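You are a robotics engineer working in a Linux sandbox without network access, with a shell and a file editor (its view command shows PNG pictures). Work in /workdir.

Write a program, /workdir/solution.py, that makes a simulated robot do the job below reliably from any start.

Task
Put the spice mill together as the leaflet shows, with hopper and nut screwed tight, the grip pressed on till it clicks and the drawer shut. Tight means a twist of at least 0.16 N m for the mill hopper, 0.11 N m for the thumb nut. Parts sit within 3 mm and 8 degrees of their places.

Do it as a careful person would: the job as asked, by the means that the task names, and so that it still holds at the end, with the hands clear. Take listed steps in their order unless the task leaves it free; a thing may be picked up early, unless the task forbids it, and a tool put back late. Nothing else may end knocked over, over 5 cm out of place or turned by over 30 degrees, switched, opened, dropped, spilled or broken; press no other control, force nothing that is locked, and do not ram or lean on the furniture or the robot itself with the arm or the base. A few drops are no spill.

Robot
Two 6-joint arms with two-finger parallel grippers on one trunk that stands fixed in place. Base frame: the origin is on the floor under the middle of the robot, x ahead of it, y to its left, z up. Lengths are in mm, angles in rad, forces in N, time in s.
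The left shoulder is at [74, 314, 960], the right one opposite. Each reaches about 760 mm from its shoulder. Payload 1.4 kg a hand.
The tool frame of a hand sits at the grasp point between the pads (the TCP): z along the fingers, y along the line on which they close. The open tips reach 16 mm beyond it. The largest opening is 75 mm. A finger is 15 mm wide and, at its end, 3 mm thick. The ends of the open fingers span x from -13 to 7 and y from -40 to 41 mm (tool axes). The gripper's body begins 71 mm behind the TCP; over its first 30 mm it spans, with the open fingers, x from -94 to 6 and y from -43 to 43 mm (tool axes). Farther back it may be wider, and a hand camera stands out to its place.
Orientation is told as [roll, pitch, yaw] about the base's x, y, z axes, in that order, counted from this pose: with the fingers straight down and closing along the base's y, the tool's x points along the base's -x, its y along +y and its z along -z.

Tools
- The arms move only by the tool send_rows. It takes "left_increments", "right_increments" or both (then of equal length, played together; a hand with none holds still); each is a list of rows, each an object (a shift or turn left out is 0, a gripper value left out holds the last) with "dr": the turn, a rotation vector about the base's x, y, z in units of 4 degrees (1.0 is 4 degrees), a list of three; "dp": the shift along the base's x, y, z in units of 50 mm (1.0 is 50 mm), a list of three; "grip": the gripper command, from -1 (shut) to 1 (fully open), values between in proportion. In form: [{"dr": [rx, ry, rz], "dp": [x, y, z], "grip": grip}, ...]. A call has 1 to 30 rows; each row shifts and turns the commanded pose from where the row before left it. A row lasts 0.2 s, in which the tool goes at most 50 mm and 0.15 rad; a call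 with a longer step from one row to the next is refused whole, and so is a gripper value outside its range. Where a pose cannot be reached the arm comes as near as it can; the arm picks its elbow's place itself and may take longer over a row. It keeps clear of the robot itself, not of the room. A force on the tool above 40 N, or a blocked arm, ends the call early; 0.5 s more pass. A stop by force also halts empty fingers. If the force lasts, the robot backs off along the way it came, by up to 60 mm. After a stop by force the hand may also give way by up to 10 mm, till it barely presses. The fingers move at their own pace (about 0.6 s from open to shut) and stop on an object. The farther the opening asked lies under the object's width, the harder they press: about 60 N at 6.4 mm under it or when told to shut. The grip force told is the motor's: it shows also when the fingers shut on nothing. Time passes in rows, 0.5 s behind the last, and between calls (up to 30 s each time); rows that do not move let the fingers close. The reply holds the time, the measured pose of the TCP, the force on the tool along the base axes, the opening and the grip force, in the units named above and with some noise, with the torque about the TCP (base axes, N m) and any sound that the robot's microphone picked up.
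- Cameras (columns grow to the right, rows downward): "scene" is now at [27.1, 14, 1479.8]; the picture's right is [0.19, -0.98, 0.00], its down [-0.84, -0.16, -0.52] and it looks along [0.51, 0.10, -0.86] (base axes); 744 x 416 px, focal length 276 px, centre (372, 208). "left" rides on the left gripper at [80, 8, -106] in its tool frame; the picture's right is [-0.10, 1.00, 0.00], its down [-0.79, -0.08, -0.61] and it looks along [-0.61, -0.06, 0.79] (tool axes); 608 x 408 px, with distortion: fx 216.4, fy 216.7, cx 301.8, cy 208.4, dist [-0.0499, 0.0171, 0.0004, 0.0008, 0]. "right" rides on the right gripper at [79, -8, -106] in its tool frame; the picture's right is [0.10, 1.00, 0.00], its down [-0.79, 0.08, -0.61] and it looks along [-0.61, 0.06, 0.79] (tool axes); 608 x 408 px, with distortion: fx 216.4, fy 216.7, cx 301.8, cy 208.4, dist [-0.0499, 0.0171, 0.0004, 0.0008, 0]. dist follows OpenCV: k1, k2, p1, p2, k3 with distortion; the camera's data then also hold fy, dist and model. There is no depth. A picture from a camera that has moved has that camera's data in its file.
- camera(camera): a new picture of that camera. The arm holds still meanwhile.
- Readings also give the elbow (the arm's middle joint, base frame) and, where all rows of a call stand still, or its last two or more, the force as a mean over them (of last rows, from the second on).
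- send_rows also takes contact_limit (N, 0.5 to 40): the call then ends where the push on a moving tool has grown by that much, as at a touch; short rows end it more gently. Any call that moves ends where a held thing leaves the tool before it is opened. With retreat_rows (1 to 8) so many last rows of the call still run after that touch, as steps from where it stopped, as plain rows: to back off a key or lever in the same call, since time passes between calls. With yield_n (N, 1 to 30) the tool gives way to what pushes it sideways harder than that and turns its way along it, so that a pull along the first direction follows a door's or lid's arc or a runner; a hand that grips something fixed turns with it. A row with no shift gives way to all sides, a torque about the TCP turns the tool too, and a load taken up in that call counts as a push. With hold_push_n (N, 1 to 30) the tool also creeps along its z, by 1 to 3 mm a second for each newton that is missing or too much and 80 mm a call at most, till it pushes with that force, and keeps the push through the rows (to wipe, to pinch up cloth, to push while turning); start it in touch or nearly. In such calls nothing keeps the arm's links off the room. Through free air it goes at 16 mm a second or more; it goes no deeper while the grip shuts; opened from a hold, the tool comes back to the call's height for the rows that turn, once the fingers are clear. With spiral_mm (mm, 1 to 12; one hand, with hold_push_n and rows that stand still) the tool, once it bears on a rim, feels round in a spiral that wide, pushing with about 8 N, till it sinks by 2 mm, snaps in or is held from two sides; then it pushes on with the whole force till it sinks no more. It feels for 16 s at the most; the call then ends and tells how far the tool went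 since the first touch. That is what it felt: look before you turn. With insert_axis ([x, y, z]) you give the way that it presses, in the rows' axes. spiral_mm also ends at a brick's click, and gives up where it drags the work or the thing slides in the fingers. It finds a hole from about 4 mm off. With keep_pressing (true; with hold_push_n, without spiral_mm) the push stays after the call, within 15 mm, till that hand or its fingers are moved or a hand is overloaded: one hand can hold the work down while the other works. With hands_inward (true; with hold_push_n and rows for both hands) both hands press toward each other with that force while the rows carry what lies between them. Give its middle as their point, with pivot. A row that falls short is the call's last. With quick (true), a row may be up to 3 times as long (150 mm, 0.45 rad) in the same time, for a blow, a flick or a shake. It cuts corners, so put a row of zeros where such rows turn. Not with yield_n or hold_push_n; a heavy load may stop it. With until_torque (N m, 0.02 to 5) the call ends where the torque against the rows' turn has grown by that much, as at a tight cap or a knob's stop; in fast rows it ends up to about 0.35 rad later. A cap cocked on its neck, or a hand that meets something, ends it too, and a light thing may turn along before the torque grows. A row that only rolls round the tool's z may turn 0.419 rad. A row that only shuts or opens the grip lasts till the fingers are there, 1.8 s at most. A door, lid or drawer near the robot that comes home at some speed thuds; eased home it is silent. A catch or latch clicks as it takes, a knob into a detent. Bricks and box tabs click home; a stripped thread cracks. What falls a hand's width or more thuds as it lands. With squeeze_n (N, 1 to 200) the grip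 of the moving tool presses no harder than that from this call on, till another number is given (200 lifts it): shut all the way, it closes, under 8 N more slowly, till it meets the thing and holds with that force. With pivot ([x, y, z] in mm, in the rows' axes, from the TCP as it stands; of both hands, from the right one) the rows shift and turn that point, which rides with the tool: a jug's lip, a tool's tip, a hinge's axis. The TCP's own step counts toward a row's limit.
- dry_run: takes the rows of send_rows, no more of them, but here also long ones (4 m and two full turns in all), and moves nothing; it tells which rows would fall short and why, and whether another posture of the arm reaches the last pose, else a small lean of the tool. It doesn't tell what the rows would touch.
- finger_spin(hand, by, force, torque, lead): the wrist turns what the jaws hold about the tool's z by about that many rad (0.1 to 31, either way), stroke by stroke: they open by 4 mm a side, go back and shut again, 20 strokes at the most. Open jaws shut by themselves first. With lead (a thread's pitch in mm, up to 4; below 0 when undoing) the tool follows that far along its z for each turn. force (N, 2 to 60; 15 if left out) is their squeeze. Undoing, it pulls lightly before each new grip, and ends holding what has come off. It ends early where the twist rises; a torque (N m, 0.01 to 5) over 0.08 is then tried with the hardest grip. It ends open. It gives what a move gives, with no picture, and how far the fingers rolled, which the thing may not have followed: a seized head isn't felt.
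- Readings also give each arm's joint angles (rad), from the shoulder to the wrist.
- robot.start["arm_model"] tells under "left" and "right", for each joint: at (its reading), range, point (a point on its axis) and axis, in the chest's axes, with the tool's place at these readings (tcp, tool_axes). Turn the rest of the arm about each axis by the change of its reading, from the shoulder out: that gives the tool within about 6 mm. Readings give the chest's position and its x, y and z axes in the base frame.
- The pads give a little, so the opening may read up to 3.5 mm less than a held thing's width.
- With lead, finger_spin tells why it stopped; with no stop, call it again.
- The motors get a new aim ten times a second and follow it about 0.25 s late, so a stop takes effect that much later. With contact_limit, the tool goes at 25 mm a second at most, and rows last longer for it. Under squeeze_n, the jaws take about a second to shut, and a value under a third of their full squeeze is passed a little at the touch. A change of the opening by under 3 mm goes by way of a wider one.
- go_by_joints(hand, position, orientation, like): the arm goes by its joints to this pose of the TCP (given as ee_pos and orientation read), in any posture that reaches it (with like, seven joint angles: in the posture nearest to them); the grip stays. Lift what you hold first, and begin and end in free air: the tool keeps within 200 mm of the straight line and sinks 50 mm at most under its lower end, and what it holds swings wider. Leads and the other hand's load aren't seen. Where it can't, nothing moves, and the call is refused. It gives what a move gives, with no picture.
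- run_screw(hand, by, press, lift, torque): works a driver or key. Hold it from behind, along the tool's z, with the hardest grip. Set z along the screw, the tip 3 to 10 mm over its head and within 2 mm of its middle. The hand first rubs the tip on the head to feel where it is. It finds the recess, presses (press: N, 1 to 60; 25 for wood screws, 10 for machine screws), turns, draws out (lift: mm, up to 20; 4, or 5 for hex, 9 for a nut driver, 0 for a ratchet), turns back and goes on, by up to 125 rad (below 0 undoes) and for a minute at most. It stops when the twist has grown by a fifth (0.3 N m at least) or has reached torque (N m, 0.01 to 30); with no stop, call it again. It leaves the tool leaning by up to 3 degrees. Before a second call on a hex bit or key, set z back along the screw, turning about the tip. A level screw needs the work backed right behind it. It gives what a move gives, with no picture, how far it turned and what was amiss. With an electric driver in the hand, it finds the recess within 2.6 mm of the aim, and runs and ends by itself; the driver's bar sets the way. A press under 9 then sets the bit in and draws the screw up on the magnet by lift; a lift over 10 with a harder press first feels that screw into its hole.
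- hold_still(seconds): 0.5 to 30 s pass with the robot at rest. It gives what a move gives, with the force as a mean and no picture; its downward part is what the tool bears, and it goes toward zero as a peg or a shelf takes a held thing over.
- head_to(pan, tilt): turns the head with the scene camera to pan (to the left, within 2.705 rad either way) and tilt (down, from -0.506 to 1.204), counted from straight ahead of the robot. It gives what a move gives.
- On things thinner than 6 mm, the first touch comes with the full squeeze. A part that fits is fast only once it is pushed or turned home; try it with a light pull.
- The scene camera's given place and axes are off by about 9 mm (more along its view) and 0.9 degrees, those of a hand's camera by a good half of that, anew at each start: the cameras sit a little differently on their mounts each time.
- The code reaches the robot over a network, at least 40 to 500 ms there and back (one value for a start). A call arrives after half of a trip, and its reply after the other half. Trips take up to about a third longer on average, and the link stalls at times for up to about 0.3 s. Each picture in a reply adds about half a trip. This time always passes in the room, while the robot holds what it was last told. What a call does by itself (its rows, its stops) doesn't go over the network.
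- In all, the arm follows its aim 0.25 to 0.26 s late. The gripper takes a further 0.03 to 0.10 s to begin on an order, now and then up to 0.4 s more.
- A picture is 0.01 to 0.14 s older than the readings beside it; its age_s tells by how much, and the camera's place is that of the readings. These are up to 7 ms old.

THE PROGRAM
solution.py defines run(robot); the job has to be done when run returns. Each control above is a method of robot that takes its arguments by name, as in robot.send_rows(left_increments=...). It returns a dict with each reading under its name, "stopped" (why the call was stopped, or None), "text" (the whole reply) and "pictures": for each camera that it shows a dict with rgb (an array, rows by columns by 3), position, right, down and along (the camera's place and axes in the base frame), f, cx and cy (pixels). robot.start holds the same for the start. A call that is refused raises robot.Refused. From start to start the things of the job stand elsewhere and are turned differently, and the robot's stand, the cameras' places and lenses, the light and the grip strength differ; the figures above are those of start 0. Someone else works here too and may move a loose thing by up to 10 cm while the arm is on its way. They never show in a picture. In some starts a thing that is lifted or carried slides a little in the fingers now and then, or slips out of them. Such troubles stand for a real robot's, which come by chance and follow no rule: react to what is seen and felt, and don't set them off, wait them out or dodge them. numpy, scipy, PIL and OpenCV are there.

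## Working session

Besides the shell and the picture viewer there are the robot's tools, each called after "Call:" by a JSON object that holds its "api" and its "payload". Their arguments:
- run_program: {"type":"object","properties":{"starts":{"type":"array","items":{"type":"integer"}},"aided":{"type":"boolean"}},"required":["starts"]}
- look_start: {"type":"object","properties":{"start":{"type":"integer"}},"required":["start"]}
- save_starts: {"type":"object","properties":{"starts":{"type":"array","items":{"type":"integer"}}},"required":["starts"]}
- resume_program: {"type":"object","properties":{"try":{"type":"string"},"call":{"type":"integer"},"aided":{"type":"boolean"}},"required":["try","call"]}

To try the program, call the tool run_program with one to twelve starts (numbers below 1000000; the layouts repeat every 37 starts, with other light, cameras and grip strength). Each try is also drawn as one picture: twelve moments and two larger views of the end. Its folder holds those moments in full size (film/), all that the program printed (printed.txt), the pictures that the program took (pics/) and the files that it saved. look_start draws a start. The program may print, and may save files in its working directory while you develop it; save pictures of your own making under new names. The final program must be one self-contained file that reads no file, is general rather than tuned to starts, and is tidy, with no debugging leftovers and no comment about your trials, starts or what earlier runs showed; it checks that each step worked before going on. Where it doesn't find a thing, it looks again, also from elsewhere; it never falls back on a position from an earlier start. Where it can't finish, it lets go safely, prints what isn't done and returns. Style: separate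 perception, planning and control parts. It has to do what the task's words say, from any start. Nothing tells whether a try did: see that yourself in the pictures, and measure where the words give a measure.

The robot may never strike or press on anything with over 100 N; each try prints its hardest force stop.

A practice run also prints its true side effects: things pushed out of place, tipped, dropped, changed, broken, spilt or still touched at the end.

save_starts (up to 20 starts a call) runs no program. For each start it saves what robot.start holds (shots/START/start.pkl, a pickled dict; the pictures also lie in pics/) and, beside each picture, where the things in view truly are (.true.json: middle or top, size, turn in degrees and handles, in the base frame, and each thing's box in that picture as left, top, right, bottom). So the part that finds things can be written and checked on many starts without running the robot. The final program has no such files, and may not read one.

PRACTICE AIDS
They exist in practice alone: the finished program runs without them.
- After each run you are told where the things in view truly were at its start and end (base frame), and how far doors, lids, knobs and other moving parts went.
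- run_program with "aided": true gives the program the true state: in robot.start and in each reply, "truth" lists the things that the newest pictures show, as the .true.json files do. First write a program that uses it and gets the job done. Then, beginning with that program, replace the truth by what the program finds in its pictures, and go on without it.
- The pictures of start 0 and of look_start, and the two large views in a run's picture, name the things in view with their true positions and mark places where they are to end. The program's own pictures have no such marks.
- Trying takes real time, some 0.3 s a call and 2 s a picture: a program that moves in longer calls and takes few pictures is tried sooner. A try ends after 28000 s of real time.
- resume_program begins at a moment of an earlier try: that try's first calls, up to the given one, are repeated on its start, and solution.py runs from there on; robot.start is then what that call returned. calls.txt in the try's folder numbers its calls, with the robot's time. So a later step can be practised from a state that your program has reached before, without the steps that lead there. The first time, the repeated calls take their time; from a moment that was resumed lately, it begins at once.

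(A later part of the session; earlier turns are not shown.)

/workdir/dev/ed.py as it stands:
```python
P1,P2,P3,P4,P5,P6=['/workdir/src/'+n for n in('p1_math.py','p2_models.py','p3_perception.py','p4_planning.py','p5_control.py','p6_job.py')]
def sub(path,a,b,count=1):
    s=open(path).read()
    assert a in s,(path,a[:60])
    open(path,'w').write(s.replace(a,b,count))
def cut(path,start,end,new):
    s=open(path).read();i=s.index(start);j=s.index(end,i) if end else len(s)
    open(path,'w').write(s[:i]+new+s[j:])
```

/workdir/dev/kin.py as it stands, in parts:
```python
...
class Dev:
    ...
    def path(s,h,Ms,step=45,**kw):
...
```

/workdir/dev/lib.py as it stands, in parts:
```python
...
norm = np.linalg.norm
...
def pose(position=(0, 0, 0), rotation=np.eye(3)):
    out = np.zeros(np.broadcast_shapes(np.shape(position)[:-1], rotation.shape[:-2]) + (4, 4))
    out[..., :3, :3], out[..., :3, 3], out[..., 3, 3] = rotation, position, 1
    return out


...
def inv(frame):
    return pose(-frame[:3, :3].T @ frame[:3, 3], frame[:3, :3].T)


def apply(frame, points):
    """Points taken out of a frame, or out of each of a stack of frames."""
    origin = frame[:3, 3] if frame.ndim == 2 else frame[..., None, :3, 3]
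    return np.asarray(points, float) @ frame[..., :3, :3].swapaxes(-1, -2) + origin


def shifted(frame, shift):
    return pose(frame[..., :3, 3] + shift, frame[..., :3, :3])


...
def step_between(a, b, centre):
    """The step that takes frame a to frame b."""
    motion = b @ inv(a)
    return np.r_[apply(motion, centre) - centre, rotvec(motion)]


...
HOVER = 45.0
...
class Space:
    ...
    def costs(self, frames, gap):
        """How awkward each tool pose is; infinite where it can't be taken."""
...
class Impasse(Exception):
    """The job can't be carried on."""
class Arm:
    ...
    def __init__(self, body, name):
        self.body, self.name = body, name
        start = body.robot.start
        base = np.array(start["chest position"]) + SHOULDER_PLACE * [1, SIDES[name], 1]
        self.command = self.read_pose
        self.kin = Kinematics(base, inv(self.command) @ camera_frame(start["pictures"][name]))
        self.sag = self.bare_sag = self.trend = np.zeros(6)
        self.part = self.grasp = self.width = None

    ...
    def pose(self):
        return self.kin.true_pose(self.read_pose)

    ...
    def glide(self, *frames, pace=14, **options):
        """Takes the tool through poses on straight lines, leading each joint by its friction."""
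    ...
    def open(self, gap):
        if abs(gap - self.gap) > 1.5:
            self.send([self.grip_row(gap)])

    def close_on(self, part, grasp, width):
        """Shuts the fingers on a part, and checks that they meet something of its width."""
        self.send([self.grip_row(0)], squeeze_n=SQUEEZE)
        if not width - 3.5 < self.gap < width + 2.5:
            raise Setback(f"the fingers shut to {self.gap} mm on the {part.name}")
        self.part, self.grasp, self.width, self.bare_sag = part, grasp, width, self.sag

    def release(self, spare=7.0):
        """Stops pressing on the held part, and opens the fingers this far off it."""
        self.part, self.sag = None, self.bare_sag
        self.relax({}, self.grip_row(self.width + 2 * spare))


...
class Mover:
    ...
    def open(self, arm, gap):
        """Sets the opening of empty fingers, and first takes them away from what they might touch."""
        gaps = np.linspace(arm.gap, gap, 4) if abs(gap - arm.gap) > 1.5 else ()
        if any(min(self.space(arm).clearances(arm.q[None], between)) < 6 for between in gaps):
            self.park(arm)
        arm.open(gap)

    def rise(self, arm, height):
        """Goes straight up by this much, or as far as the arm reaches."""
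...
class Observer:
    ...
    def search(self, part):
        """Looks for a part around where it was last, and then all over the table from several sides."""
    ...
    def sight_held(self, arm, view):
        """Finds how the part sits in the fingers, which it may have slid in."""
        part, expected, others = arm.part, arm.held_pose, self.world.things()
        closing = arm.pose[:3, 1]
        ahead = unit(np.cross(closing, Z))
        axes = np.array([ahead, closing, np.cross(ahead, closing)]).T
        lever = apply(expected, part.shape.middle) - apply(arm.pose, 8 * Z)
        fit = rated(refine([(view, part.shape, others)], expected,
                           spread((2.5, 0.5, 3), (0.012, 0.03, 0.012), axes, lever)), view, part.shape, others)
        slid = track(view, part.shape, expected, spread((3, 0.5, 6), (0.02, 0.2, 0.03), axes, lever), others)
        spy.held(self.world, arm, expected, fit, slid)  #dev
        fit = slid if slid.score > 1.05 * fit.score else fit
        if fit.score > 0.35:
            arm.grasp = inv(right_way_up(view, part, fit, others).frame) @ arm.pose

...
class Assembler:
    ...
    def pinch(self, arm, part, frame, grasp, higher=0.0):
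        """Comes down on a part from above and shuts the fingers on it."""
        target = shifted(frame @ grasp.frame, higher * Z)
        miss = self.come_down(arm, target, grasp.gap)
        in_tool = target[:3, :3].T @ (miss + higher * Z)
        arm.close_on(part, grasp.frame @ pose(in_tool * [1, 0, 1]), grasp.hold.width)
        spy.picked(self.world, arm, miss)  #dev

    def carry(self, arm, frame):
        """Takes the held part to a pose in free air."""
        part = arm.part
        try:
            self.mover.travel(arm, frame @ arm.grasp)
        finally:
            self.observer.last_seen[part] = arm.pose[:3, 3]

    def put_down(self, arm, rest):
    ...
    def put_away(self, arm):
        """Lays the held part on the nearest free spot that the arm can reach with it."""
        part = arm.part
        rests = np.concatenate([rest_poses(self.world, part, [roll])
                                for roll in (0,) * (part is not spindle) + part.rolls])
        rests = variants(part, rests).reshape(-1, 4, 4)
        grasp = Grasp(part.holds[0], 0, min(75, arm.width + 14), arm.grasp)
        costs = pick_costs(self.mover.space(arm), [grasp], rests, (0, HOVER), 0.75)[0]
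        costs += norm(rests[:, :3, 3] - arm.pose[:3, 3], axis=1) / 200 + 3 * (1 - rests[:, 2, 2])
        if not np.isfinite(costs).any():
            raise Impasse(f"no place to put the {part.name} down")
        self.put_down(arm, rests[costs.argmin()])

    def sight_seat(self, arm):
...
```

```bash
cd /workdir && python3 - <<'E'
import glob,re,numpy as np
rows=[]
for f in sorted(glob.glob('runs/03[0-9]*/log.txt'))+sorted(glob.glob('runs/02[5-9]*/log.txt')):
    part=None
    for l in open(f):
        m=re.search(r'MOVE (.*?) (left|right)',l)
        if m: part=m.group(1)
        m=re.search(r'#(\d+) held ([\d.]+) \[(.*?)\] \[(.*?)\]; wide ([\d.]+) \[(.*?)\] \[(.*?)\](.*)',l)
        if m:
            a,b=float(m.group(2)),float(m.group(5));sh=np.array(m.group(6).split(),float);tu=np.array(m.group(7).split(),float)
            if b>1.05*a or a<0.45: print(f.split('/')[1],m.group(1),part,a,m.group(3),m.group(4),'| wide',b,sh,tu,m.group(8)[:60])
E
```

```text
033_start152 38 hopper 0.71 -0.7  0.9 -4.1  1.2  3.4 -0.1 | wide 0.83 [-0.8  1.  -6.3] [ 0.  -2.3 -0.4]  |true err [ 0.5 -0.3  5.9] tilt 2 own tilt 3.7
033_start153 48 crank 0.51 -0.9  1.1 -0.6  0.8 -0.  -0.1 | wide 0.61 [-2.8  2.8  0.3] [ 0.1  0.2 -2.8]  |true err [ 1.6 -0.1  2.9] tilt 1 dyaw 3.0 own tilt 0.9
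034_start190 42 crank 0.43 0.  0.8 0.7 -0.1  0.8 -0.8 | wide 0.43 [0.6 2.  0.5] [-0.2  0.7  0.9]  |true err [0.7 0.1 2.2] tilt 1 dyaw -1.1 own tilt 1.5
034_start204 51 collar 0.74 -0.1  0.5  1.8 -0.2  0.2  0.  | wide 0.81 [ 4.7  1.1 -1.2] [-1.   9.1  0.3]  |true err [3.8 1.8 1.9] tilt 0 own tilt 0.2
034_start205 61 thumb nut 0.03 -0.4  0.1 -2.2 -0.   0.2  0.  | wide 0.32 [ -5.3  -0.2 -16.5] [  0.4 -11.4  -0.1]  |true err [ 3.1  0.9 31.8] tilt 0 own tilt 0.7
034_start206 45 crank 0.4 -0.2 -0.1  1.9 -0.1  0.3 -0.  | wide 0.34 [ 1.3 -2.6  9.6] [ -0.3 -12.6   2.4]  |true err [-2.9 -6.4  1.4] tilt 1 dyaw -9.9 own tilt 0.3
034_start206 46 crank 0.39 -0.3  0.5  0.4 -0.1 -0.1  0.1 | wide 0.41 [0.6 1.4 1.4] [-0.2 -1.7  3.5]  |true err [-3.6 -7.9  0.6] tilt 1 dyaw -9.4 own tilt 1.4
034_start209 24 drawer 0.58 -1.7 -0.3  0.6 0.1 0.  0.6 | wide 0.62 [-3.3 -0.7  0.1] [0.2 0.4 0.3]  |true err [0.7 0.3 3.8] tilt 1 dyaw -0.7 own tilt 0.4
034_start211 40 ring burr 0.59 -1.2  0.4  5.2  0.7 -1.5  0.  | wide 0.71 [-11.5  -1.1  10.2] [ 0.4  1.1 -0. ]  |true err [10.3 -4.3 -2.3] tilt 1 own tilt 1.4
034_start213 61 grip 0.49  0.  -0.5 -1.4 -0.1  0.7 -0.  | wide 0.56 [ 3.5 -0.5  3.1] [ -0.2 -10.2  -0.2]  |true err [ 8.5 -5.5 -6.3] tilt 77 own tilt 1.1
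034_start213 63 grip 0.62 -0.9  0.1 -0.2 0.  2.4 0.  | wide 0.69 [ 4.9 -0.3 -2. ] [ -1.2 -24.3  -0.7]  |true err [ 9.5 -5.9 -1.9] tilt 78 own tilt 2.1
034_start217 46 collar 0.73 -0.1  0.3  2.3  0.  -0.1 -0.  | wide 0.84 [ 4.9  1.  -0.6] [-0.5  8.5  0.1]  |true err [3.7 0.  2.7] tilt 1 own tilt 0.3
034_start217 60 crank 0.44 -0.1  0.2  0.9 -0.1  0.2  0.1 | wide 0.44 [-0.6 -2.4  1.5] [-0.6 -0.6 -2.3]  |true err [ 1.2 -2.   2.8] tilt 1 dyaw -3.8 own tilt 0.3
035_start232 28 spindle 0.44 -0.   0.2 -0.1  0.1  0.1 -0.  | wide 0.36 [13.   0.6 17.1] [-0.  -7.2  0.4]  |true err [ 1.9 -0.6  2.5] tilt 2 own tilt 0.9
036_start260 71 grip 0.6  3.   0.7 -2.5 -0.3 -0.1 -0.  | wide 0.71 [-2.7 -0.  -2.7] [ 0.2 33.9  0.7]  |true err [ 0.8 -4.5  5.1] tilt 32 own tilt 1.5
036_start261 69 thumb nut 0.79 -0.3 -0.2  1.8 -0.1  0.5 -0.  | wide 0.85 [-0.5 -1.4  1.4] [  0.  -17.3  -0.1]  |true err [ 5.1 -8.8  4. ] tilt 91 own tilt 1.0
036_start261 73 thumb nut 0.78  0.8 -0.1  3.8  0.1 -1.2 -0.  | wide 0.84 [-2.2 -1.   5. ] [ -0.2 -11.2  -0. ]  |true err [  4.5 -11.5   2.8] tilt 90 own tilt 1.0
037_start308 36 spindle 0.42 -1.   0.1  0.3  0.  -0.5 -0.  | wide 0.35 [15.1 -3.9 22.2] [ 0.3  5.8 -0.2]  |true err [-0.3  1.7  3.2] tilt 1 own tilt 1.4
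037_start308 37 spindle 0.42 -1.  -0.2  0.8 -0.  -0.4  0.  | wide 0.33 [10.5 -1.6 14.5] [ 0.2 -4.1 -2.3]  |true err [-2.   0.6  3.5] tilt 1 own tilt 1.4
037_start317 44 crank 0.4 -1.  -0.   1.1 -0.1  0.1  0.  | wide 0.38 [ 3.1 -1.3  4.3] [-0.2 -6.5  1.6]  |true err [-2.9 -5.7  2.6] tilt 0 dyaw -6.1 own tilt 0.2
038_start326 53 crank 0.5 -6.6 -1.5 -4.9  0.2  1.3 -0.  | wide 0.54 [  1.2  -3.9 -10.6] [-1.   5.3  0.3]  |true err [6.3 4.5 8.7] tilt 2 dyaw 0.1 own tilt 1.3
038_start326 54 crank 0.33  2.  -0.2  3.3  0.1 -2.9 -0.8 | wide 0.53 [-0.6  0.8  8. ] [ 0.8 -1.  -6.2]  |true err [-2.2 -3.5 -4.5] tilt 4 dyaw -0.8 own tilt 2.5
038_start327 48 crank 0.36 -1.  -0.  -0.1 -0.1 -1.1  0.  | wide 0.42 [-8.7 -2.7 36.3] [  0.1 -16.3  -0.4]  |true err [-0.4 -1.   3.8] tilt 1 dyaw -0.0 own tilt 0.8
038_start337 62 crank 0.5  0.6 -0.8 -1.1  0.   1.4 -0.5 | wide 0.53 [-2.3 -0.7 -3.7] [1.4 8.6 0. ]  |true err [-0.4  0.8  6. ] tilt 90 dyaw -0.0 own tilt 89.9
028_start105 38 spindle 0.35 -0.3  0.3  0.4  0.   0.9 -0.  | wide 0.34 [ 9.4 -0.7 15.1] [ 0.4 -6.6 -0.4]  |true err [ 1.  -0.4  2.7] tilt 2 own tilt 0.1
028_start105 39 spindle 0.35 -0.2 -0.2  0.2 -0.1  1.   0.  | wide 0.34 [13.  -1.3 12.2] [ 0.5 -6.6 -0.1]  |true err [0.1 0.  2.5] tilt 3 own tilt 0.3
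028_start105 76 thumb nut 0.63 -0.4  0.1 -1.9 -0.2 -0.9  0.2 | wide 0.75 [-3.1  0.6  4.9] [ -0.5 -16.5   1. ]  |true err [ -4.7  -1.  -13.2] tilt 35 own tilt 51.5
028_start75 41 spindle 0.5 -0.3 -0.4  3.2 0.  0.7 0.  | wide 0.54 [ 1.3 -0.6  4.8] [0.6 6.2 0. ]  |true err [ 5.4 -2.8 -1.3] tilt 0 own tilt 1.2
028_start75 63 collar 0.46 -0.7 -0.3 -1.7 -0.   0.8 -0.  | wide 0.78 [-2.2 -0.3 -6.1] [-0.3 -0.1 -2.2]  |true err [ 2.8 -1.7  6.4] tilt 3 own tilt 1.0
028_start75 69 crank 0.36  0.5  0.1 -1.3 -0.1  0.4 -0.5 | wide 0.51 [-9.   9.9  2.5] [  0.1  -3.  -11.5]  |true err [13.4  3.3  0.8] tilt 1 dyaw 15.7 own tilt 0.4
028_start75 70 crank 0.52 -1.3 -0.1  0.7 -0.3  0.5 -1.1 | wide 0.59 [-0.1 -2.2 -1.6] [-0.3  3.4 -4.3]  |true err [-1.8  0.5  4.2] tilt 4 dyaw 3.9 own tilt 1.2
028_start79 47 crank 0.27 0.6 0.5 0.5 0.1 0.6 0.6 | wide 0.31 [6.9 3.7 2.5] [-0.9 -4.2  3.6]  |true err [-11.1   0.1   2.9] tilt 0 dyaw -16.5 own tilt 0.
028_start79 48 crank 0.27 0.4 0.7 1.2 -0.1  0.2  0.3 | wide 0.32 [4.2 9.6 2.4] [-0.4 -1.8  4.7]  |true err [-11.9  -2.6   2.4] tilt 1 dyaw -17.2 own tilt 0.
028_start82 62 thumb nut 0.7 -0.4 -0.1 -0.2  0.3 -1.6  0.  | wide 0.74 [-3.9  0.3  1.1] [ 0.9 -7.1  0.2]  |true err [-0.7  1.8  4.2] tilt 6 own tilt 1.3
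028_start85 43 crank 0.22  0.1 -0.3 -0.6 -0.1 -0.3  0.4 | wide 0.31 [-1.3 15.7  1.7] [  0.7 -15.9   1.5]  |true err [ 4.7 10.6  0.7] tilt 1 dyaw 16.7 own tilt 0.0
028_start85 48 crank 0.4 0.7 0.2 2.7 -0.5 -0.6  0.1 | wide 0.46 [ 4.3  2.4 -0.3] [0.2 2.  2.3]  |true err [ 8.2 -4.1  4.5] tilt 2 dyaw -14.9 own tilt 0.4
028_start85 68 thumb nut 0.63 -0.   0.3 -0.  0.  0.1 0.  | wide 0.78 [-1.5  0.2  1. ] [  0.3 -19.5  -1. ]  |true err [ 0.9 -4.1  2.9] tilt 108 own tilt 88.3
028_start97 30 spindle 0.35 -0.5 -0.2  0.5 -0.1  0.8  0.  | wide 0.35 [10.7 -2.1  5.3] [ 0.3 -4.4  0.1]  |true err [ 1.4 -0.7  1.5] tilt 2 own tilt 0.1
029_start120 48 crank 0.55 -0.3 -1.1 -1.   0.2  0.7 -0.1 | wide 0.68 [ 0.8 -1.1 -0.8] [ 0.3  8.8 -0.1]  |true err [ 0.8 -0.9  1.7] tilt 7 dyaw -0.1 own tilt 1.1
029_start122 27 ring burr 0.44 0.7 0.  0.4  0.1 -4.   0.  | wide 0.44 [0.7 0.1 0.5] [ 0.2 -4.7  0. ]  |true err [-0.2 -0.   2.1] tilt 6 own tilt 4.2
029_start128 75 thumb nut 0.72 -0.5 -0.2  1.8  0.2  0.9 -0.  | wide 0.81 [-3.1 -2.   2.6] [ 0.  -0.1 -2.2]  |true err [7.5 1.3 2.7] tilt 0 own tilt 1.0
029_start136 24 drawer 0.37  0.7  1.1 -0.   0.1  0.1 -0.8 | wide 0.17 [-3.3 43.7  9.3] [0.9 7.6 0.3]  |true err [-3.5  2.2  3.3] tilt 1 dyaw 0.1 own tilt 0.6
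029_start143 47 collar 0.73 -0.2  0.   0.8 -0.1  0.1  0.  | wide 0.81 [ 3.7  0.3 -1.6] [-0.7  7.2  0.2]  |true err [ 3.3 -0.7  3. ] tilt 1 own tilt 0.2
```

```bash
cd /workdir && python3 - <<'E'
import sys; sys.path.insert(0,'dev')
from ed import *
sub(P6,"""        lever = apply(expected, part.shape.middle) - apply(arm.pose, 8 * Z)
""","""        pads = apply(arm.pose, 8 * Z)
        lever = apply(expected, part.shape.middle) - pads
""")
sub(P6,"""        fit = slid if slid.score > 1.05 * fit.score else fit
""","""        if slid.score > max(1.05 * fit.score, 0.48) and norm(step_between(expected, slid.frame, pads)[:3]) < 20:
            fit = slid
""")
sub(P6,"""        if not np.isfinite(costs).any():
            raise Impasse(f"no place to put the {part.name} down")
        self.put_down(arm, rests[costs.argmin()])
""","""        if np.isfinite(costs).any():
            return self.put_down(arm, rests[costs.argmin()])
        self.carry(arm, shifted(arm.taken_at, HOVER * Z) @ inv(arm.grasp))
        arm.glide(shifted(arm.taken_at, Z), pace=6)
        arm.release()
        self.mover.rise(arm, HOVER)
""")
sub(P6,'''        """Lays the held part on the nearest free spot that the arm can reach with it."""''','''        """Lays the held part on the nearest free spot that the arm can reach with it, or else back
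        where it was taken from."""''')
sub(P6,"""        arm.close_on(part, grasp.frame @ pose(in_tool * [1, 0, 1]), grasp.hold.width)
""","""        arm.close_on(part, grasp.frame @ pose(in_tool * [1, 0, 1]), grasp.hold.width)
        arm.taken_at = arm.pose
""")
sub(P5,"self.part = self.grasp = self.width = None","self.part = self.grasp = self.width = self.taken_at = None")
E
for s in 323 326 333 337; do echo == $s; grep -v '^[23]' runs/038_start$s/log.txt | cut -c3-170 | grep -n "" | sed -n '/SETBACK/,+22p' | cut -d: -f2- | grep -v " mill 0\." ; done
```

```text
== 323
 597s c259 #46 SETBACK injected tumble of the crank
 614s c266 #49 find crank 0.57 (0.82) at [ 423. -196.  766.] tilt 0 |true err [-3.5 -1.7  0.3] tilt 0 dyaw 0.9
 614s c266 #49 MOVE crank right ASIDE hold (24, 0, 8) pitch 30>30 gap 29 cost 5.2 to [ 390. -128.  752.]
 628s c269 #50 close crank 0.65 (0.79) at [ 423. -197.  766.] tilt 0 |true err [-3.5 -3.   0.4] tilt 0 dyaw 0.3
 636s c273 #50 picked gap 11.0 miss [-0.2  0.   0.5]
 640s c276 #51 held 0.61 [-0.5  0.6  0.9] [ 0.   0.6 -0.1]; wide 0.61 [0.3 0.9 0.4] [0.2 0.5 0. ] |true err [-3.9 -1.2  2.2] tilt 1 dyaw 0.2 own tilt 1.5
 653s c282 #52 MOVE crank left mount hold (24, 0, 8) pitch 30>30 gap 29 cost 1.8 to [475. 104. 908.]
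 666s c286 #53 close crank 0.57 (0.79) at [ 424. -136.  769.] tilt 0 |true err [-3.6 -0.8  3.3] tilt 0 dyaw 0.1
 673s c290 #53 picked gap 11.0 miss [-0.6  0.2  0.3]
 682s c295 #54 held 0.70 [-0.7  0.3 -0.9] [-0.1  0.   0.3]; wide 0.70 [-0.6  0.4 -0.9] [-0.2  0.   0.4] |true err [0.2 0.7 2.2] tilt 1 dyaw 0.3 own tilt 0.4
 690s c300 #54   lower (0, 0): 12.0 F [0.9, -0.2, 8.2]
 694s c301 #54   square 0.90: 11.2
 700s c302 #54   square -0.35: 6.5
 701s c303 #54   square 0.00: -0.2
 706s c307 #55 VERIFY crank 0.55 off [-0.3  0.4  0.7] tilt 5.3 |true foot 149.0 (seat 156.3) tilt 5
 706s c307 #55 crank seen 0.55 (0.70) turn -7.2 pin [ 69.3  -8.3 150.4] |true -7
 715s c310 #56 MOVE thumb nut left mount hold (0, 0, 10) pitch 45>45 gap 41 cost 2.2 to [475. 104. 922.]
 725s c314 #57 close thumb nut 0.84 (0.83) at [ 556. -106.  766.] tilt 0 |true err [-1.2 -3.2  3.6] tilt 0
 736s c321 #57 picked gap 22.4 miss [ 0.4 -0.4  0.8]
 745s c326 #58 held 0.83 [-1.  -0.3 -0.1] [-0.2 -0.4 -0. ]; wide 0.84 [ 0.2 -0.6 -0.2] [-0.2 -1.3  0.2] |true err [-0.7 -3.   3.3] tilt 0 own tilt 0.3
== 326
 186s c73 #20 SETBACK injected tumble of the drawer
 203s c80 #23 find drawer 0.80 (0.77) at [421. -60. 774.] tilt 0 |true err [-0.5  0.4 -0.4] tilt 0 dyaw 0.9
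 203s c80 #23 MOVE drawer right mount hold (0, 10, 26) pitch 30>30 gap 74 cost 0.2 to [370.  58. 763.]
 210s c82 #24 close drawer 0.77 (0.73) at [422. -62. 774.] tilt 0 |true err [ 0.5 -1.3  0.4] tilt 0 dyaw 0.2
 215s c85 #24 picked gap 56.2 miss [-0.9  1.3  0.4]
 223s c90 #25 held 0.73 [1.2 0.2 0.5] [0.2 0.1 0. ]; wide 0.73 [1.3 0.2 0.5] [0.3 0.1 0. ] |true err [-1.5  0.5  1.8] tilt 1 dyaw -0.2 own tilt 0.4
 235s c95 #25 drawer out 36.8 way 9 F [-0.9, -1.8, -0.9]
 252s c102 #26 knob left gap 34 p45 left 0: seen 0.66 [ -0.  -90.2  12.8], thought out 36.8
 258s c106 #26 picked gap 16.6 miss [-1.4  0.1  1. ]
 260s c107 #26 pushed: out 2.2 F [-4.6, -0.1, 1.1]
 269s c112 #27 MOVE ring burr left mount hold (0, 0, 20) pitch 30>30 gap 60 cost 0.5 to [523.  70. 828.]
 276s c115 #28 close ring burr 0.75 (0.71) at [595. 299. 765.] tilt 0 |true err [-0.1  0.2  1. ] tilt 0
 282s c119 #28 picked gap 40.7 miss [ 0.7  0.5 -1. ]
 289s c124 #29 held 0.73 [-1.  -0.2 -0.4] [-0.   0.5 -0. ]; wide 0.73 [-1.  -0.2 -0.3] [-0.   0.6 -2.3] |true err [-0.3 -0.7  2.2] tilt 0 own tilt 0.4
 294s c128 #29   lower (0, 0): 0.9 F [-4.1, 2.3, 2.3]
 298s c131 #30 VERIFY ring burr 0.56 off [ 0.7  0.5 -0.1] tilt 0.5 |true foot 76.0 (seat 76.3) tilt 0
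 302s c133 #31 MOVE spindle left mount hold (0, 0, 70) pitch 30>30 gap 28 cost 0.1 to [523.  70. 820.]
 310s c137 #32 close spindle 0.59 (0.66) at [562. 230. 815.] tilt 0 |true err [-0.  -0.4  0.7] tilt 0
 316s c141 #32 picked gap 8.5 miss [ 0.4 -0.9  1.3]
== 333
 337s c141 #32 SETBACK the hopper slipped out of the fingers
 355s c150 #35 find hopper 0.72 (0.77) at [402. 446. 773.] tilt 15 |true err [-0.6  2.9  1. ] tilt 16
 355s c150 #35 MOVE hopper left mount hold (0, 0, 38) pitch 30>45 gap 75 cost 2.1 to [485. 101. 829.]
 360s c152 #36 close hopper 0.71 (0.70) at [400. 446. 774.] tilt 15 |true err [-2.3  3.1  2.1] tilt 16
 367s c156 #36 picked gap 56.5 miss [ 0.2 -0.8 -1.1]
 379s c162 #37 held 0.83 [-1.5  0.4 -0.2] [ 0.2  0.4 -0. ]; wide 0.84 [-1.5  0.4 -0.2] [ 0.2  0.5 -2.4] |true err [-0.3 -1.1  3.6] tilt 0 own tilt 0.9
 393s c170 #37   lower (0, 0): 6.6 F [-2.6, 1.3, 3.7]
 393s c170 #37 strokes -1.40 1.61
 398s c171 #37   stroke 0.15 h -0.5 M -0.03 STOP
 401s c174 #37   felt [0.04, 0.04, -0.03]
 482s c192 #37   stroke 1.95 h -5.2 M -0.11 STOP
 497s c205 #37 TIGHT 2.01 turns [0.09, 0.18, 0.22, 0.23, 0.28, 0.21, 0.27, 0.25, 0.28, 0.3, 0.28, 0.33, 0.93]
 505s c209 #38 MOVE cover left mount hold (0, 0, 18) pitch 30>30 gap 39 cost 0.3 to [485. 101. 874.]
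 512s c212 #39 close cover 0.74 (0.70) at [584. 420. 765.] tilt 0 |true err [-0.2  2.3  2.9] tilt 0
 520s c217 #39 picked gap 20.2 miss [-0.6  0.3 -0.2]
 527s c222 #40 held 0.74 [-0.6  0.6 -0.4] [ 0.2 -0.1  0. ]; wide 0.74 [-0.7  0.6 -0.4] [ 0.3 -0.1 -2. ] |true err [ 0.1 -1.   2.5] tilt 1 own tilt 0.3
 538s c228 #40   lower (0, 0): 0.6 F [0.8, -0.1, 2.8]
 542s c231 #41 VERIFY cover 0.74 off [0.7 0.4 0.2] tilt 0.6 |true foot 122.0 (seat 122.5) tilt 0
 549s c234 #42 MOVE collar left mount hold (0, 0, 8) pitch 30>30 gap 47 cost 0.7 to [485. 101. 895.]
 556s c237 #43 close collar 0.74 (0.76) at [281. 275. 757.] tilt 0 |true err [-3.  -1.8 -0.3] tilt 0
 802s c403 #58 SETBACK the crank doesn't go down to its seat
 809s c407 #59 held 0.57 [-0.6 -0.1  0.4] [0.  0.4 0.1]; wide 0.57 [-0.4 -0.2  0.4] [0.6 0.3 0. ] |true err [-3.3 -1.6  1.9] tilt 1 dyaw -0.3 own tilt 1.1
 822s c413 #60 MOVE crank right mount hold (24, 0, 8) pitch 45>45 gap 29 cost 3.5 to [485. 101. 908.]
 833s c416 #61 close crank 0.58 (0.73) at [526. -18. 768.] tilt 0 |true err [-2.5 -1.   1.6] tilt 0 dyaw 0.2
 841s c421 #61 picked gap 10.8 miss [ 1.5 -0.   0.8]
 850s c426 #62 held 0.53 [ 0.3 -0.2  0.2] [0.1 0.4 0. ]; wide 0.53 [0.2 0.3 0.2] [0.  0.4 0.9] |true err [ 1.6 -1.2  2. ] tilt 1 dyaw -0.1 own tilt 0.6
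 857s c430 #62   lower (0, 0): 11.5 F [-0.9, -2.1, 4.5]
 858s c431 #62   square 0.00: 11.7
 859s c433 #63 held 0.54 [-0.4 -0.1 -0.1] [ 0.1 -0.  -0.1]; wide 0.54 [-0.5  0.2 -0.1] [ 0.  -0.   0.4] |true err [-0.7 -0.1  0.7] tilt 2 dyaw 0.2 own tilt 1.2
 859s c433 #63   seen at [ 1.   2.9 11.8]
 866s c437 #63   lower (0, 0): 11.7 F [1.0, -0.9, 7.0]
 868s c438 #63   square 0.00: 11.8
 869s c440 #64 held 0.54 [0.1 0.  0.4] [ 0.  -0.1 -0.1]; wide 0.54 [0.6 0.1 0.3] [ 0.1 -0.1 -0. ] |true err [-0.8  0.4  1.5] tilt 2 dyaw 0.7 own tilt 1.9
 869s c440 #64   seen at [ 0.8  2.7 11.8]
 876s c444 #64   lower (-2.2, 0): 0.6 F [1.8, 1.5, 1.7]
 880s c447 #65 VERIFY crank 0.44 off [0.8 0.7 1. ] tilt 5.7 |true foot 149.0 (seat 156.3) tilt 6
 880s c447 #65 crank seen 0.44 (0.75) turn -0.1 pin [ 70.    0.4 150.2] |true 0
 887s c449 #66 MOVE thumb nut left mount hold (0, 0, 10) pitch 30>30 gap 41 cost 2.0 to [485. 101. 922.]
 898s c453 #67 close thumb nut 0.83 (0.77) at [510. -83. 765.] tilt 0 |true err [ 1.4 -5.   2.6] tilt 0
== 337
 156s c51 #17 SETBACK the drawer slipped out of the fingers
 174s c60 #20 find drawer 0.79 (0.72) at [ 356. -152.  775.] tilt 0 |true err [-2.5  0.5  1.1] tilt 0 dyaw 0.0
 174s c60 #20 MOVE drawer right ASIDE hold (0, 10, 26) pitch 30>30 gap 74 cost 3.7 to [ 331. -140.  752.]
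 186s c63 #21 close drawer 0.79 (0.70) at [ 357. -152.  774.] tilt 0 |true err [-2.   0.4  0.4] tilt 0 dyaw -0.1
 192s c66 #21 picked gap 57.1 miss [-0.7 -0.6  0.7]
 193s c67 #21 VICTIM crank
 198s c69 #22 held 0.57 [-0.2  0.2  1.9] [ 0.2  0.2 -0.5]; wide 0.57 [-0.2  0.2  1.9] [ 0.3  0.2 -0.5] |true err [-1.8  0.2  1. ] tilt 2 dyaw 0.4 own tilt 0.9
 209s c75 #23 MOVE drawer left mount hold (0, 10, 26) pitch 30>30 gap 74 cost 0.3 to [320.  41. 763.]
 219s c78 #24 close drawer 0.74 (0.69) at [ 329. -172.  780.] tilt 1 |true err [-4.2 -3.1  5.6] tilt 0 dyaw 0.0
 224s c81 #24 picked gap 56.2 miss [ 0.5  0.9 -0.5]
 233s c86 #25 held 0.66 [ 0.1 -0.3  1. ] [-0.1 -0.8  0.3]; wide 0.66 [ 0.2 -0.5  1. ] [ 0.  -0.9  0.3] |true err [-2.3  1.   3.4] tilt 0 dyaw 0.6 own tilt 0.6
 244s c89 #25 drawer out 37.5 way 9 F [-2.3, 1.2, 1.0]
 252s c95 #26 knob left gap 34 p45 left 0: seen 0.62 [ -0.9 -89.1  12.7], thought out 37.5
 259s c99 #26 picked gap 16.6 miss [ 0.3  0.7 -0.4]
 262s c100 #26 pushed: out 0.5 F [-5.6, 1.7, 0.6]
 272s c105 #27 MOVE ring burr left mount hold (0, 0, 20) pitch 30>30 gap 60 cost 0.5 to [473.  30. 828.]
 279s c108 #28 close ring burr 0.73 (0.76) at [505. 340. 765.] tilt 0 |true err [-1.9  1.6  0.9] tilt 0
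 284s c111 #28 picked gap 40.8 miss [ 0.5 -0.4  0.9]
 292s c116 #29 held 0.73 [ 0.1 -0.3  1.6] [ 0.2  0.4 -0. ]; wide 0.73 [ 0.1 -0.3  1.6] [ 0.3  0.4 -0.1] |true err [-0.5 -0.   2.3] tilt 1 own tilt 0.5
 298s c120 #29   lower (0, 0): 9.3 F [-2.9, 3.0, 8.4]
 650s c296 #52 SETBACK injected tumble of the crank
 669s c304 #55 find crank 0.50 (0.61) at [ 597. -165.  753.] tilt 92 |true err [11.  14.4 -5.9] tilt 88 dyaw -0.7
 678s c306 #56 find crank 0.46 (0.59) at [ 591. -168.  764.] tilt 17 |true err [ 4.5 10.9  5.2] tilt 88 dyaw 5.4
 687s c308 #57 find crank 0.47 (0.63) at [ 602. -163.  754.] tilt 90 |true err [15.8 15.8 -5.5] tilt 88 dyaw -1.2
 697s c310 #58 find crank 0.48 (0.67) at [ 602. -168.  758.] tilt 94 |true err [15.7 11.6 -1.2] tilt 88 dyaw -2.0
 704s c312 #59 find crank 0.51 (0.75) at [ 584. -184.  763.] tilt 91 |true err [-2.3 -4.4  3.7] tilt 88 dyaw -5.5
 716s c315 #60 find crank 0.53 (0.75) at [ 584. -184.  763.] tilt 91 |true err [-2.3 -4.4  3.7] tilt 88 dyaw -5.5
 716s c315 #60 MOVE crank right ASIDE hold (35, 0, 5) pitch 31>30 gap 26 cost 17.2 to [ 399. -141.  763.]
 735s c319 #61 close crank 0.51 (0.71) at [ 584. -180.  765.] tilt 89 |true err [-2.6 -0.9  5.9] tilt 88 dyaw -0.5
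 744s c324 #61 picked gap 8.9 miss [-0.2 -0.3  0.5]
 750s c327 #62 held 0.50 [ 0.6 -0.8 -1.1] [ 0.   1.4 -0.5]; wide 0.53 [-2.3 -0.7 -3.7] [1.4 8.6 0. ] |true err [-0.4  0.8  6. ] tilt 90 dyaw -0.0 own tilt 89.9
 757s c332 #63 close crank 0.57 (0.78) at [ 382. -166.  766.] tilt 92 |true err [-3.8 -1.4  4.2] tilt 90 dyaw 0.5
 764s c334 #64 MOVE crank right mount hold (70.0, 0, 20) pitch -32>60 gap 26 cost 12.5 to [473.  30. 908.]
 775s c337 #65 close crank 0.64 (0.78) at [ 381. -164.  764.] tilt 94 |true err [-4.2  0.5  2.3] tilt 90 dyaw 0.4
 782s c341 #65 picked gap 6.7 miss [ 1.  -0.9  0.8]
 791s c346 #66 held 0.60 [-0.6 -0.4  1.4] [-0.1 -3.  -0.2]; wide 0.61 [-1.3 -0.4  1.4] [-0.2 -4.4 -1. ] |true err [0.5 0.8 2.5] tilt 3 dyaw 2.0 own tilt 2.7
 798s c351 #66   lower (0, 0): 10.8 F [-2.1, -2.9, 3.8]
 803s c352 #66   square 0.90: 12.6
 809s c353 #66   square -0.70: 7.0
 812s c354 #66   square 0.00: 0.3
 818s c358 #67 VERIFY crank 0.62 off [-0.6  1.8 -0.1] tilt 7.1 |true foot 149.0 (seat 156.3) tilt 5
```

```bash
cd /workdir && grep -v '^[23]' runs/038_start333/log.txt | cut -c3-170 | awk '$1+0>=556 && $1+0<=802'
```

```text
 556s c237 #43 close collar 0.74 (0.76) at [281. 275. 757.] tilt 0 |true err [-3.  -1.8 -0.3] tilt 0
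 564s c242 #43 picked gap 27.7 miss [ 0.8 -0.   2.3]
 573s c247 #44 held 0.77 [-0.7  0.4  1.2] [0.1 1.5 0. ]; wide 0.78 [-0.9  0.2  1.3] [0.3 2.  0.4] |true err [ 0.3 -1.4  1.3] tilt 1 own tilt 1.9
 573s c247 #44 mill 0.69 [-0.3 -0.5  2.1] [ 0.21  0.13 -0.28]
 581s c251 #44   lower (0, 0): -0.2 F [-0.6, 0.6, 0.9]
 585s c254 #45 mill 0.70 [-0.9 -1.   2.5] [ 0.26  0.14 -0.36]
 585s c254 #45 VERIFY collar 0.64 off [-0.2 -0.6  0.3] tilt 1.5 |true foot 143.0 (seat 143.3) tilt 0
 591s c257 #46 MOVE crank right mount hold (24, 0, 8) pitch 45>45 gap 29 cost 3.6 to [485. 101. 908.]
 602s c260 #47 close crank 0.59 (0.78) at [ 432. -216.  768.] tilt 0 |true err [-4.5 -1.7  2.1] tilt 0 dyaw -0.3
 610s c264 #47 picked gap 10.8 miss [-0.6  0.5  0.3]
 620s c269 #48 held 0.53 [1.  0.3 0.5] [-0.1  0.1 -0.2]; wide 0.53 [1.5 0.4 0.4] [-0.1  0.  -0.1] |true err [-0.7 -0.1  2.1] tilt 0 dyaw -0.1 own tilt 0.1
 620s c269 #48 mill 0.73 [-0.8  2.1  1.9] [-0.13 -0.09  0.17]
 627s c273 #48   lower (0, 0): 13.9 F [2.9, 1.1, 4.4]
 629s c274 #48   square 0.00: 14.3
 630s c276 #49 held 0.54 [-0.1 -0.4 -0.2] [0.  0.1 0.2]; wide 0.55 [-0.4  0.1 -0.1] [-0.1  0.1  1.2] |true err [-2.1  1.2  1.2] tilt 1 dyaw 0.7 own tilt 1.2
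 630s c276 #49 mill 0.66 [-1.3  0.4  1.5] [-0.11  0.06  0.27]
 630s c276 #49   seen at [ 0.8  3.5 13.3]
 638s c281 #49   lower (0, 0): 13.2 F [2.0, -0.5, 4.2]
 640s c282 #49   square 0.00: 12.8
 641s c284 #50 held 0.54 [-1.  -0.1 -0.5] [ 0.   0.1 -0.1]; wide 0.53 [-0.4 -0.1 -0.7] [ 0.1  0.1 -0.2] |true err [-1.6  0.7  1.1] tilt 2 dyaw 0.6 own tilt 1.5
 641s c284 #50 mill 0.66 [-1.4  0.1  1.4] [-0.09  0.05  0.18]
 641s c284 #50   seen at [ 0.6  2.4 12.5]
 649s c289 #50   lower (-2.2, 0): 12.0 F [-0.2, -2.0, 4.0]
 650s c290 #50   square 0.00: 12.7
 658s c296 #50   lower (2.2, 0): 13.3 F [0.9, -2.5, 3.6]
 659s c297 #50   square 0.00: 13.1
 666s c302 #50   lower (0, 2): 13.9 F [3.1, -0.2, 4.6]
 668s c303 #50   square 0.00: 13.7
 669s c305 #51 held 0.54 [-0.1 -0.2  0.1] [ 0.1 -0.2  0.1]; wide 0.54 [-0.2  0.2  0.1] [ 0.2 -0.1  0.9] |true err [-1.  -0.5  1.2] tilt 2 dyaw 0.5 own tilt 2.3
 669s c305 #51 mill 0.67 [-1.   0.2  1.5] [-0.11  0.02  0.31]
 669s c305 #51   seen at [-0.   3.1 13.6]
 677s c310 #51   lower (0, -2): 13.4 F [-0.7, -2.5, 4.0]
 678s c311 #51   square 0.00: 13.6
 680s c313 #52 held 0.55 [ 0.1  0.1 -0.1] [ 0.  -0.  -0.2]; wide 0.56 [ 0.5  0.1 -0.2] [ 0.1 -0.  -0.3] |true err [-0.4  0.6  0.9] tilt 2 dyaw 0.6 own tilt 2.0
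 680s c313 #52 mill 0.68 [-0.9  0.4  1.5] [-0.11  0.    0.38]
 680s c313 #52   seen at [ 1.3  3.1 13.4]
 688s c318 #52   lower (np.float64(3.6), np.float64(0.0)): 13.8 F [1.8, -1.2, 6.0]
 689s c319 #52   square 0.00: 13.6
 697s c325 #52   lower (np.float64(-3.5968865409838062), np.float64(0.14969038475984578)): 12.5 F [3.2, 1.4, 3.5]
 699s c326 #52   square 0.00: 12.2
 706s c331 #52   lower (np.float64(1.9450883011253033), np.float64(3.0292955453084276)): 12.5 F [-1.6, -5.3, 5.1]
 707s c332 #52   square 0.00: 13.2
 708s c334 #53 held 0.55 [ 0.3 -0.   0.2] [ 0.2 -0.1 -0. ]; wide 0.56 [ 0.4 -0.1  0.2] [ 0.3 -0.2 -0.1] |true err [-1.2  0.2  0.9] tilt 2 dyaw 0.5 own tilt 1.9
 708s c334 #53 mill 0.67 [-1.5  0.7  1.5] [-0.12 -0.03  0.37]
 708s c334 #53   seen at [ 0.1  3.4 13.4]
 716s c339 #53   lower (np.float64(-1.764938956826518), np.float64(-3.1376727806889178)): 12.7 F [2.9, -0.1, 4.6]
 718s c340 #53   square 0.00: 11.8
 719s c342 #54 held 0.54 [-0.1 -0.2 -0.2] [0.1 0.3 0. ]; wide 0.54 [-0.5  0.2 -0.1] [0.  0.3 0.8] |true err [-0.2  0.5  1.3] tilt 2 dyaw -0.3 own tilt 1.6
 719s c342 #54 mill 0.66 [-0.5 -0.2  1.1] [-0.09  0.04  0.1 ]
 719s c342 #54   seen at [ 1.   2.5 11.9]
 727s c347 #54   lower (np.float64(-1.8174459765594873), np.float64(3.1075537199359453)): 12.3 F [1.2, 0.2, 4.2]
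 728s c348 #54   square 0.00: 12.4
 736s c354 #54   lower (np.float64(1.6866600166813577), np.float64(-3.1804367605925514)): 13.6 F [0.5, -1.2, 4.6]
 738s c355 #54   square 0.00: 13.5
 746s c361 #54   lower (np.float64(5.5), np.float64(0.0)): 13.5 F [0.7, -3.3, 5.4]
 747s c362 #54   square 0.00: 13.9
 748s c364 #55 held 0.56 [-0.5  0.1  0.1] [-0.  -0.4 -0.2]; wide 0.56 [-0.   0.1  0. ] [ 0.  -0.5 -0.3] |true err [-0.8  0.2  1.5] tilt 2 dyaw -0.1 own tilt 1.6
 748s c364 #55 mill 0.67 [-1.5  0.9  1.7] [-0.13  0.03  0.38]
 748s c364 #55   seen at [ 1.   4.1 13.5]
 757s c369 #55   lower (np.float64(-5.495243326503037), np.float64(0.2286936433830977)): 12.1 F [1.3, 0.3, 3.6]
 758s c370 #55   square 0.00: 11.8
 759s c372 #56 held 0.55 [ 0.  -0.4 -0. ] [-0.1  0.1  0.3]; wide 0.56 [-0.3  0.2  0.1] [-0.2  0.1  1.2] |true err [-0.5  0.   1.1] tilt 3 dyaw 0.3 own tilt 2.5
 759s c372 #56 mill 0.66 [-0.4 -0.7  1.5] [-0.13 -0.    0.05]
 759s c372 #56   seen at [ 0.3  2.7 11.8]
 767s c377 #56   lower (np.float64(2.9716626822747685), np.float64(4.628090416443431)): 11.8 F [-1.5, -2.1, 1.4]
 768s c378 #56   square 0.00: 11.9
 776s c384 #56   lower (np.float64(-2.696434517373847), np.float64(-4.793666748274735)): 13.3 F [0.3, -0.7, 3.8]
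 778s c385 #56   square 0.00: 13.6
 786s c391 #56   lower (np.float64(-2.7766535752992167), np.float64(4.747651516568806)): 11.4 F [-5.3, -3.0, 0.9]
 787s c392 #56   square 0.00: 12.4
 788s c394 #57 held 0.56 [0.4 0.2 0.7] [-0.  -0.1 -0.3]; wide 0.56 [1.  0.2 0.6] [ 0.1 -0.2 -0.4] |true err [-1.3 -0.5  1.3] tilt 3 dyaw -0.0 own tilt 2.6
 788s c394 #57 mill 0.68 [-1.4  0.1  1.5] [-0.12 -0.02  0.15]
 788s c394 #57   seen at [ 0.5  2.2 12. ]
 796s c399 #57   lower (np.float64(2.5768416921520743), np.float64(-4.859000606460842)): 14.6 F [2.1, -0.1, 4.9]
 798s c400 #57   square 0.00: 14.1
 799s c402 #58 held 0.57 [-0.   0.  -0.4] [ 0.  -0.1 -0.1]; wide 0.58 [-0.   0.  -0.5] [ 0.1  0.  -0.1] |true err [-0.1 -0.5  1.5] tilt 1 dyaw 0.4 own tilt 1.4
 799s c402 #58 mill 0.67 [-0.7  0.5  1.5] [-0.11  0.01  0.27]
 799s c402 #58   seen at [ 2.4  3.7 13.7]
 802s c403 #58 SETBACK the crank doesn't go down to its seat
```

```bash
cd /workdir && grep -h "lower\|square\|MOVE crank" runs/03[5-8]*/log.txt | cut -c3-120 | awk '/MOVE crank/{if(s)print s; s=""; on=1; next} on&&/lower/{ if(s~/square 0.00: -?[0-3]\./){on=0} else s=s" L"$(NF-4)} on&&/square/{s=s" sq"$(NF-1)$NF}' | cut -c1-250 | head -70
```

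```text
 L14.6 sq0.07:13.5 sq-0.90:4.1 sq0.00:0.2 L9.2 L10.4 L5.5
 L2.4 L-0.0 L10.9 L6.2 L-1.4 L-0.3
 L11.9 sq0.90:12.8 sq-0.21:5.7 sq0.00:0.5 L10.2 L10.0 L11.2 L11.5 L11.6 L6.6 L2.6 L7.8 L8.1 L1.0 L6.1 L3.4 L4.2 L-0.3 L-2.1
 L13.4 sq0.28:13.9 sq-0.90:4.7 sq0.00:0.5 L7.0 L0.9 L-0.5 L11.3 L10.6 L10.6 L6.1 L-0.8 L-0.9
 L12.6 sq0.14:12.2 sq-0.90:4.1 sq0.00:-0.8 L4.6 L2.3 L-0.2 L5.7 L-0.5 L1.0
 L11.6 sq0.14:12.4 sq-0.90:6.6 sq0.00:0.4 L9.2 L9.6 L9.8 L9.7 L9.6 L10.2 L10.5 L10.3 L10.5 L10.5 L10.7 L5.7 L1.1 L0.7 L12.1 L6.4 L-0.5 L-0.7
 L10.3 sq0.21:3.1 sq0.00:-0.7 L5.9 L0.5 L0.4 L5.1 L-1.4 L-0.9
 L12.5 sq0.14:12.9 sq-0.90:7.1 sq0.00:-0.1 L8.1 L1.4 L-1.3 L5.1 L-0.9 L0.2
 L12.3 sq0.90:13.8 sq-0.14:7.3 sq0.00:1.0 L5.8 L11.8 L0.1 L0.0 L9.6 L10.5 L11.8 L6.2 L0.4 L0.4
 L24.0 L13.3 sq0.90:13.4 sq-0.21:9.5 sq1.61:7.4 sq0.00:1.5 L5.5 L9.2 L0.3 L0.1 L5.4 L0.2 L0.4
 L13.7 sq0.28:13.1 sq-0.90:5.7 sq0.00:1.9 L9.5 L9.1 L0.3 L-0.1 L5.7 L-1.2 L-0.4
 L13.0 sq0.21:12.6 sq-0.90:3.7 sq0.00:-0.5 L7.9 L1.1 L6.0 L-0.5 L8.5 L12.2 L10.7 L6.4 L-1.8 L-0.4
 L11.7 sq0.90:12.4 sq-0.14:6.5 sq0.00:-0.2 L5.2 L0.2 L-0.6 L5.6 L-0.8 L-0.1
 L11.0 sq0.90:12.6 sq-0.42:6.7 sq0.00:-0.1 L5.4 L0.5 L0.6 L10.7 L11.1 L6.7 L-0.6 L-1.1
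 L11.0 sq0.14:11.4 sq-0.90:5.4 sq0.00:0.9 L5.5 L1.8 L-0.3 L5.4 L-0.7 L-0.2
 L13.1 sq0.90:13.5 sq-0.70:6.1 sq0.00:0.5 L-0.2 L0.2 L5.8 L-1.5 L-1.1
 L13.0 sq0.21:13.2 sq-0.90:5.9 sq0.00:0.9 L5.1 L1.4 L0.2 L6.4 L25.0 L-1.8 L0.6
 L12.7 sq0.28:13.3 sq-0.90:5.1 sq0.00:-0.3 L6.0 L2.4 L0.3 L6.4 L-0.9 L-0.2
 L24.7 L25.4 L11.8 sq0.14:34.4 sq-0.90:7.0 sq0.00:3.4 L-0.4 L6.3 L0.4 L9.3 L6.4 L1.8 L-0.5
 L12.7 sq0.90:13.1 sq-0.14:12.3 sq1.70:7.9 sq0.00:1.7 L11.5 L6.6 L10.5 L1.8 L-0.3 L4.7 L-0.7 L-1.7
 L7.4 sq0.00:7.6 L-1.4 L4.9 L-0.1 L-0.4 L5.1 L-0.2 L-0.2
 L11.0 sq0.90:12.1 sq-0.90:6.2 sq0.00:0.5 L5.8 L1.0 L-0.2 L5.2 L-0.7 L-1.5
 L24.1 L25.2 L12.3 sq0.14:12.9 sq-0.90:6.5 sq0.00:0.2 L5.3 L1.9 L1.0 L6.1 L-0.2 L-0.0
 L11.3 sq0.28:11.8 sq-0.90:5.3 sq0.00:0.3 L10.5 L6.2 L-0.2 L8.0 L0.3 L8.1 L6.2 L-0.6 L0.2
 L12.8 sq0.21:13.1 sq-0.90:5.0 sq0.00:0.8 L5.9 L0.9 L-0.3 L5.5 L-0.6 L-0.5
 L11.9 sq0.90:11.7 sq-0.70:5.5 sq0.00:-0.1 L11.8 L6.3 L0.5 L0.1 L30.0 L6.4 L46.6 L-0.3 L0.2
 L12.0 sq0.00:12.3 L12.9 sq0.00:14.4 L13.3 sq0.00:13.7 L12.5 sq0.00:6.6 L10.7 L7.5 L8.6 L3.1 L7.8 L7.9 L1.4 L9.7 L9.8 L6.9 L-2.2 L-0.4
 L13.2 sq0.90:15.2 sq-0.21:5.5 sq0.00:1.6 L4.6 L2.3 L7.6 L0.9 L5.7 L-0.7 L0.6
 L12.0 sq0.14:11.9 sq-0.90:3.5 sq0.00:-0.9 L5.1 L1.1 L7.5 L8.4 L1.1 L9.2 L11.8 L7.2 L-1.1 L-0.3
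 L12.7 sq0.90:14.7 sq-0.14:7.4 sq0.00:0.9 L9.5 L6.5
 L1.4 L-0.1 L9.8 L11.6 L9.5 L7.0 L-1.0 L-0.1
 L11.6 sq0.90:11.4 sq-0.28:11.6 sq1.70:7.1 sq0.00:1.1 L11.1 L11.6 L11.9 L6.2 L1.5 L-1.3 L4.9 L-0.7 L0.0
 L11.9 sq0.90:11.5 sq-0.56:12.1 sq1.70:6.1 sq0.00:-0.6 L13.3 L13.0 L10.6 L13.3 L9.6 L11.2 L12.1 L2.1 L5.2 L0.7 L-0.2 L8.6 L10.0 L6.3 L-1.3 L0.1
 L12.1 sq0.90:13.6 sq-0.21:7.3 sq0.00:0.4 L6.3 L5.4 L-1.0 L8.3 L6.4 L-1.6 L-0.9
 L12.8 sq0.00:13.5 L12.1 sq0.00:12.3 L12.3 sq0.00:12.9 L11.6 sq0.00:12.4 L12.7 sq0.00:12.4 L0.3 L5.9 L2.5 L-0.3 L5.3 L-0.7 L-0.9
 L11.3 sq0.90:12.3 sq-0.56:5.7 sq0.00:0.6 L5.7 L-0.3 L-0.3 L6.1 L-0.4 L-1.9
 L11.6 sq0.90:13.5 sq-0.42:7.6 sq0.00:-0.4 L6.0 L1.6 L0.5 L6.0 L-0.9 L0.1
 L-0.4 L-0.7 L7.7 L-1.2 L0.7
 L12.7 sq0.90:14.3 sq-0.00:11.5 L12.1 sq0.90:13.3 sq-0.00:3.4 L11.1 L6.3 L1.6 L-0.5 L5.2 L-1.2 L-1.4
 L12.0 sq0.90:11.2 sq-0.35:6.5 sq0.00:-0.2 L5.4 L1.6 L-0.2 L5.5 L-0.4 L-0.4
 L24.7 L24.6 L12.7 sq0.07:12.9 sq-0.90:5.3 sq0.00:1.8 L6.7 L0.9 L-0.5 L10.2 L10.0 L6.5 L0.0 L-1.2
 L13.2 sq0.90:13.8 sq-0.07:13.4 sq1.70:5.7 sq0.00:0.3 L11.6 L11.8 L10.1 L6.2 L-0.4 L-0.6 L5.0 L-1.0 L-0.1
 L-0.1 L0.3 L5.3 L2.1 L-1.3
 L13.2 sq0.42:14.0 sq-0.90:5.1 sq0.00:1.0 L6.1 L1.7 L0.3 L6.6 L0.6 L-0.2
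 L13.9 sq0.00:14.3 L13.2 sq0.00:12.8 L12.0 sq0.00:12.7 L13.3 sq0.00:13.1 L13.9 sq0.00:13.7 L13.4 sq0.00:13.6 L13.8 sq0.00:13.6 L12.5 sq0.00:12.2 L12.5 sq0.00:13.2 L12.7 sq0.00:11.8 L12.3 sq0.00:12.4 L13.6 sq0.00:13.5 L13.5 sq0.00:13.9 L12.1 sq0.00:11
 L11.5 sq0.00:11.7 L11.7 sq0.00:11.8 L0.6 L5.9 L8.3 L9.1 L1.6 L7.4 L7.8 L1.2 L5.4 L-1.3 L0.3
 L12.4 sq0.90:13.5 sq-0.42:7.3 sq0.00:0.3 L6.0 L2.0 L8.2 L1.3 L12.0 L10.2 L7.0 L-1.4 L-0.3
 L13.2 sq0.00:13.5 L13.5 sq0.00:14.1 L12.5 sq0.00:13.2 L13.5 sq0.00:14.5 L12.8 sq0.00:13.2 L11.5 sq0.00:11.7 L13.7 sq0.00:14.1 L12.4 sq0.00:12.7 L12.6 sq0.07:12.4 sq-0.90:3.9 sq0.00:1.2 L5.5 L9.3 L1.7 L0.3 L9.8 L9.6 L9.3 L10.6 L10.1 L6.5 L-0.4 L-0.4
 L10.8 sq0.90:12.6 sq-0.70:7.0 sq0.00:0.3 L4.8 L10.0 L10.7 L2.9 L0.3 L12.4 L6.2 L-1.0 L-1.1
 L13.1 sq0.00:12.9 L11.7 sq0.00:12.3 L10.8 sq0.00:10.9 L1.0 L5.3
 L3.7 L0.2 L12.6 L10.6 L9.9 L10.1 L11.7 L10.6 L9.4 L6.8 L-0.3 L0.5
```

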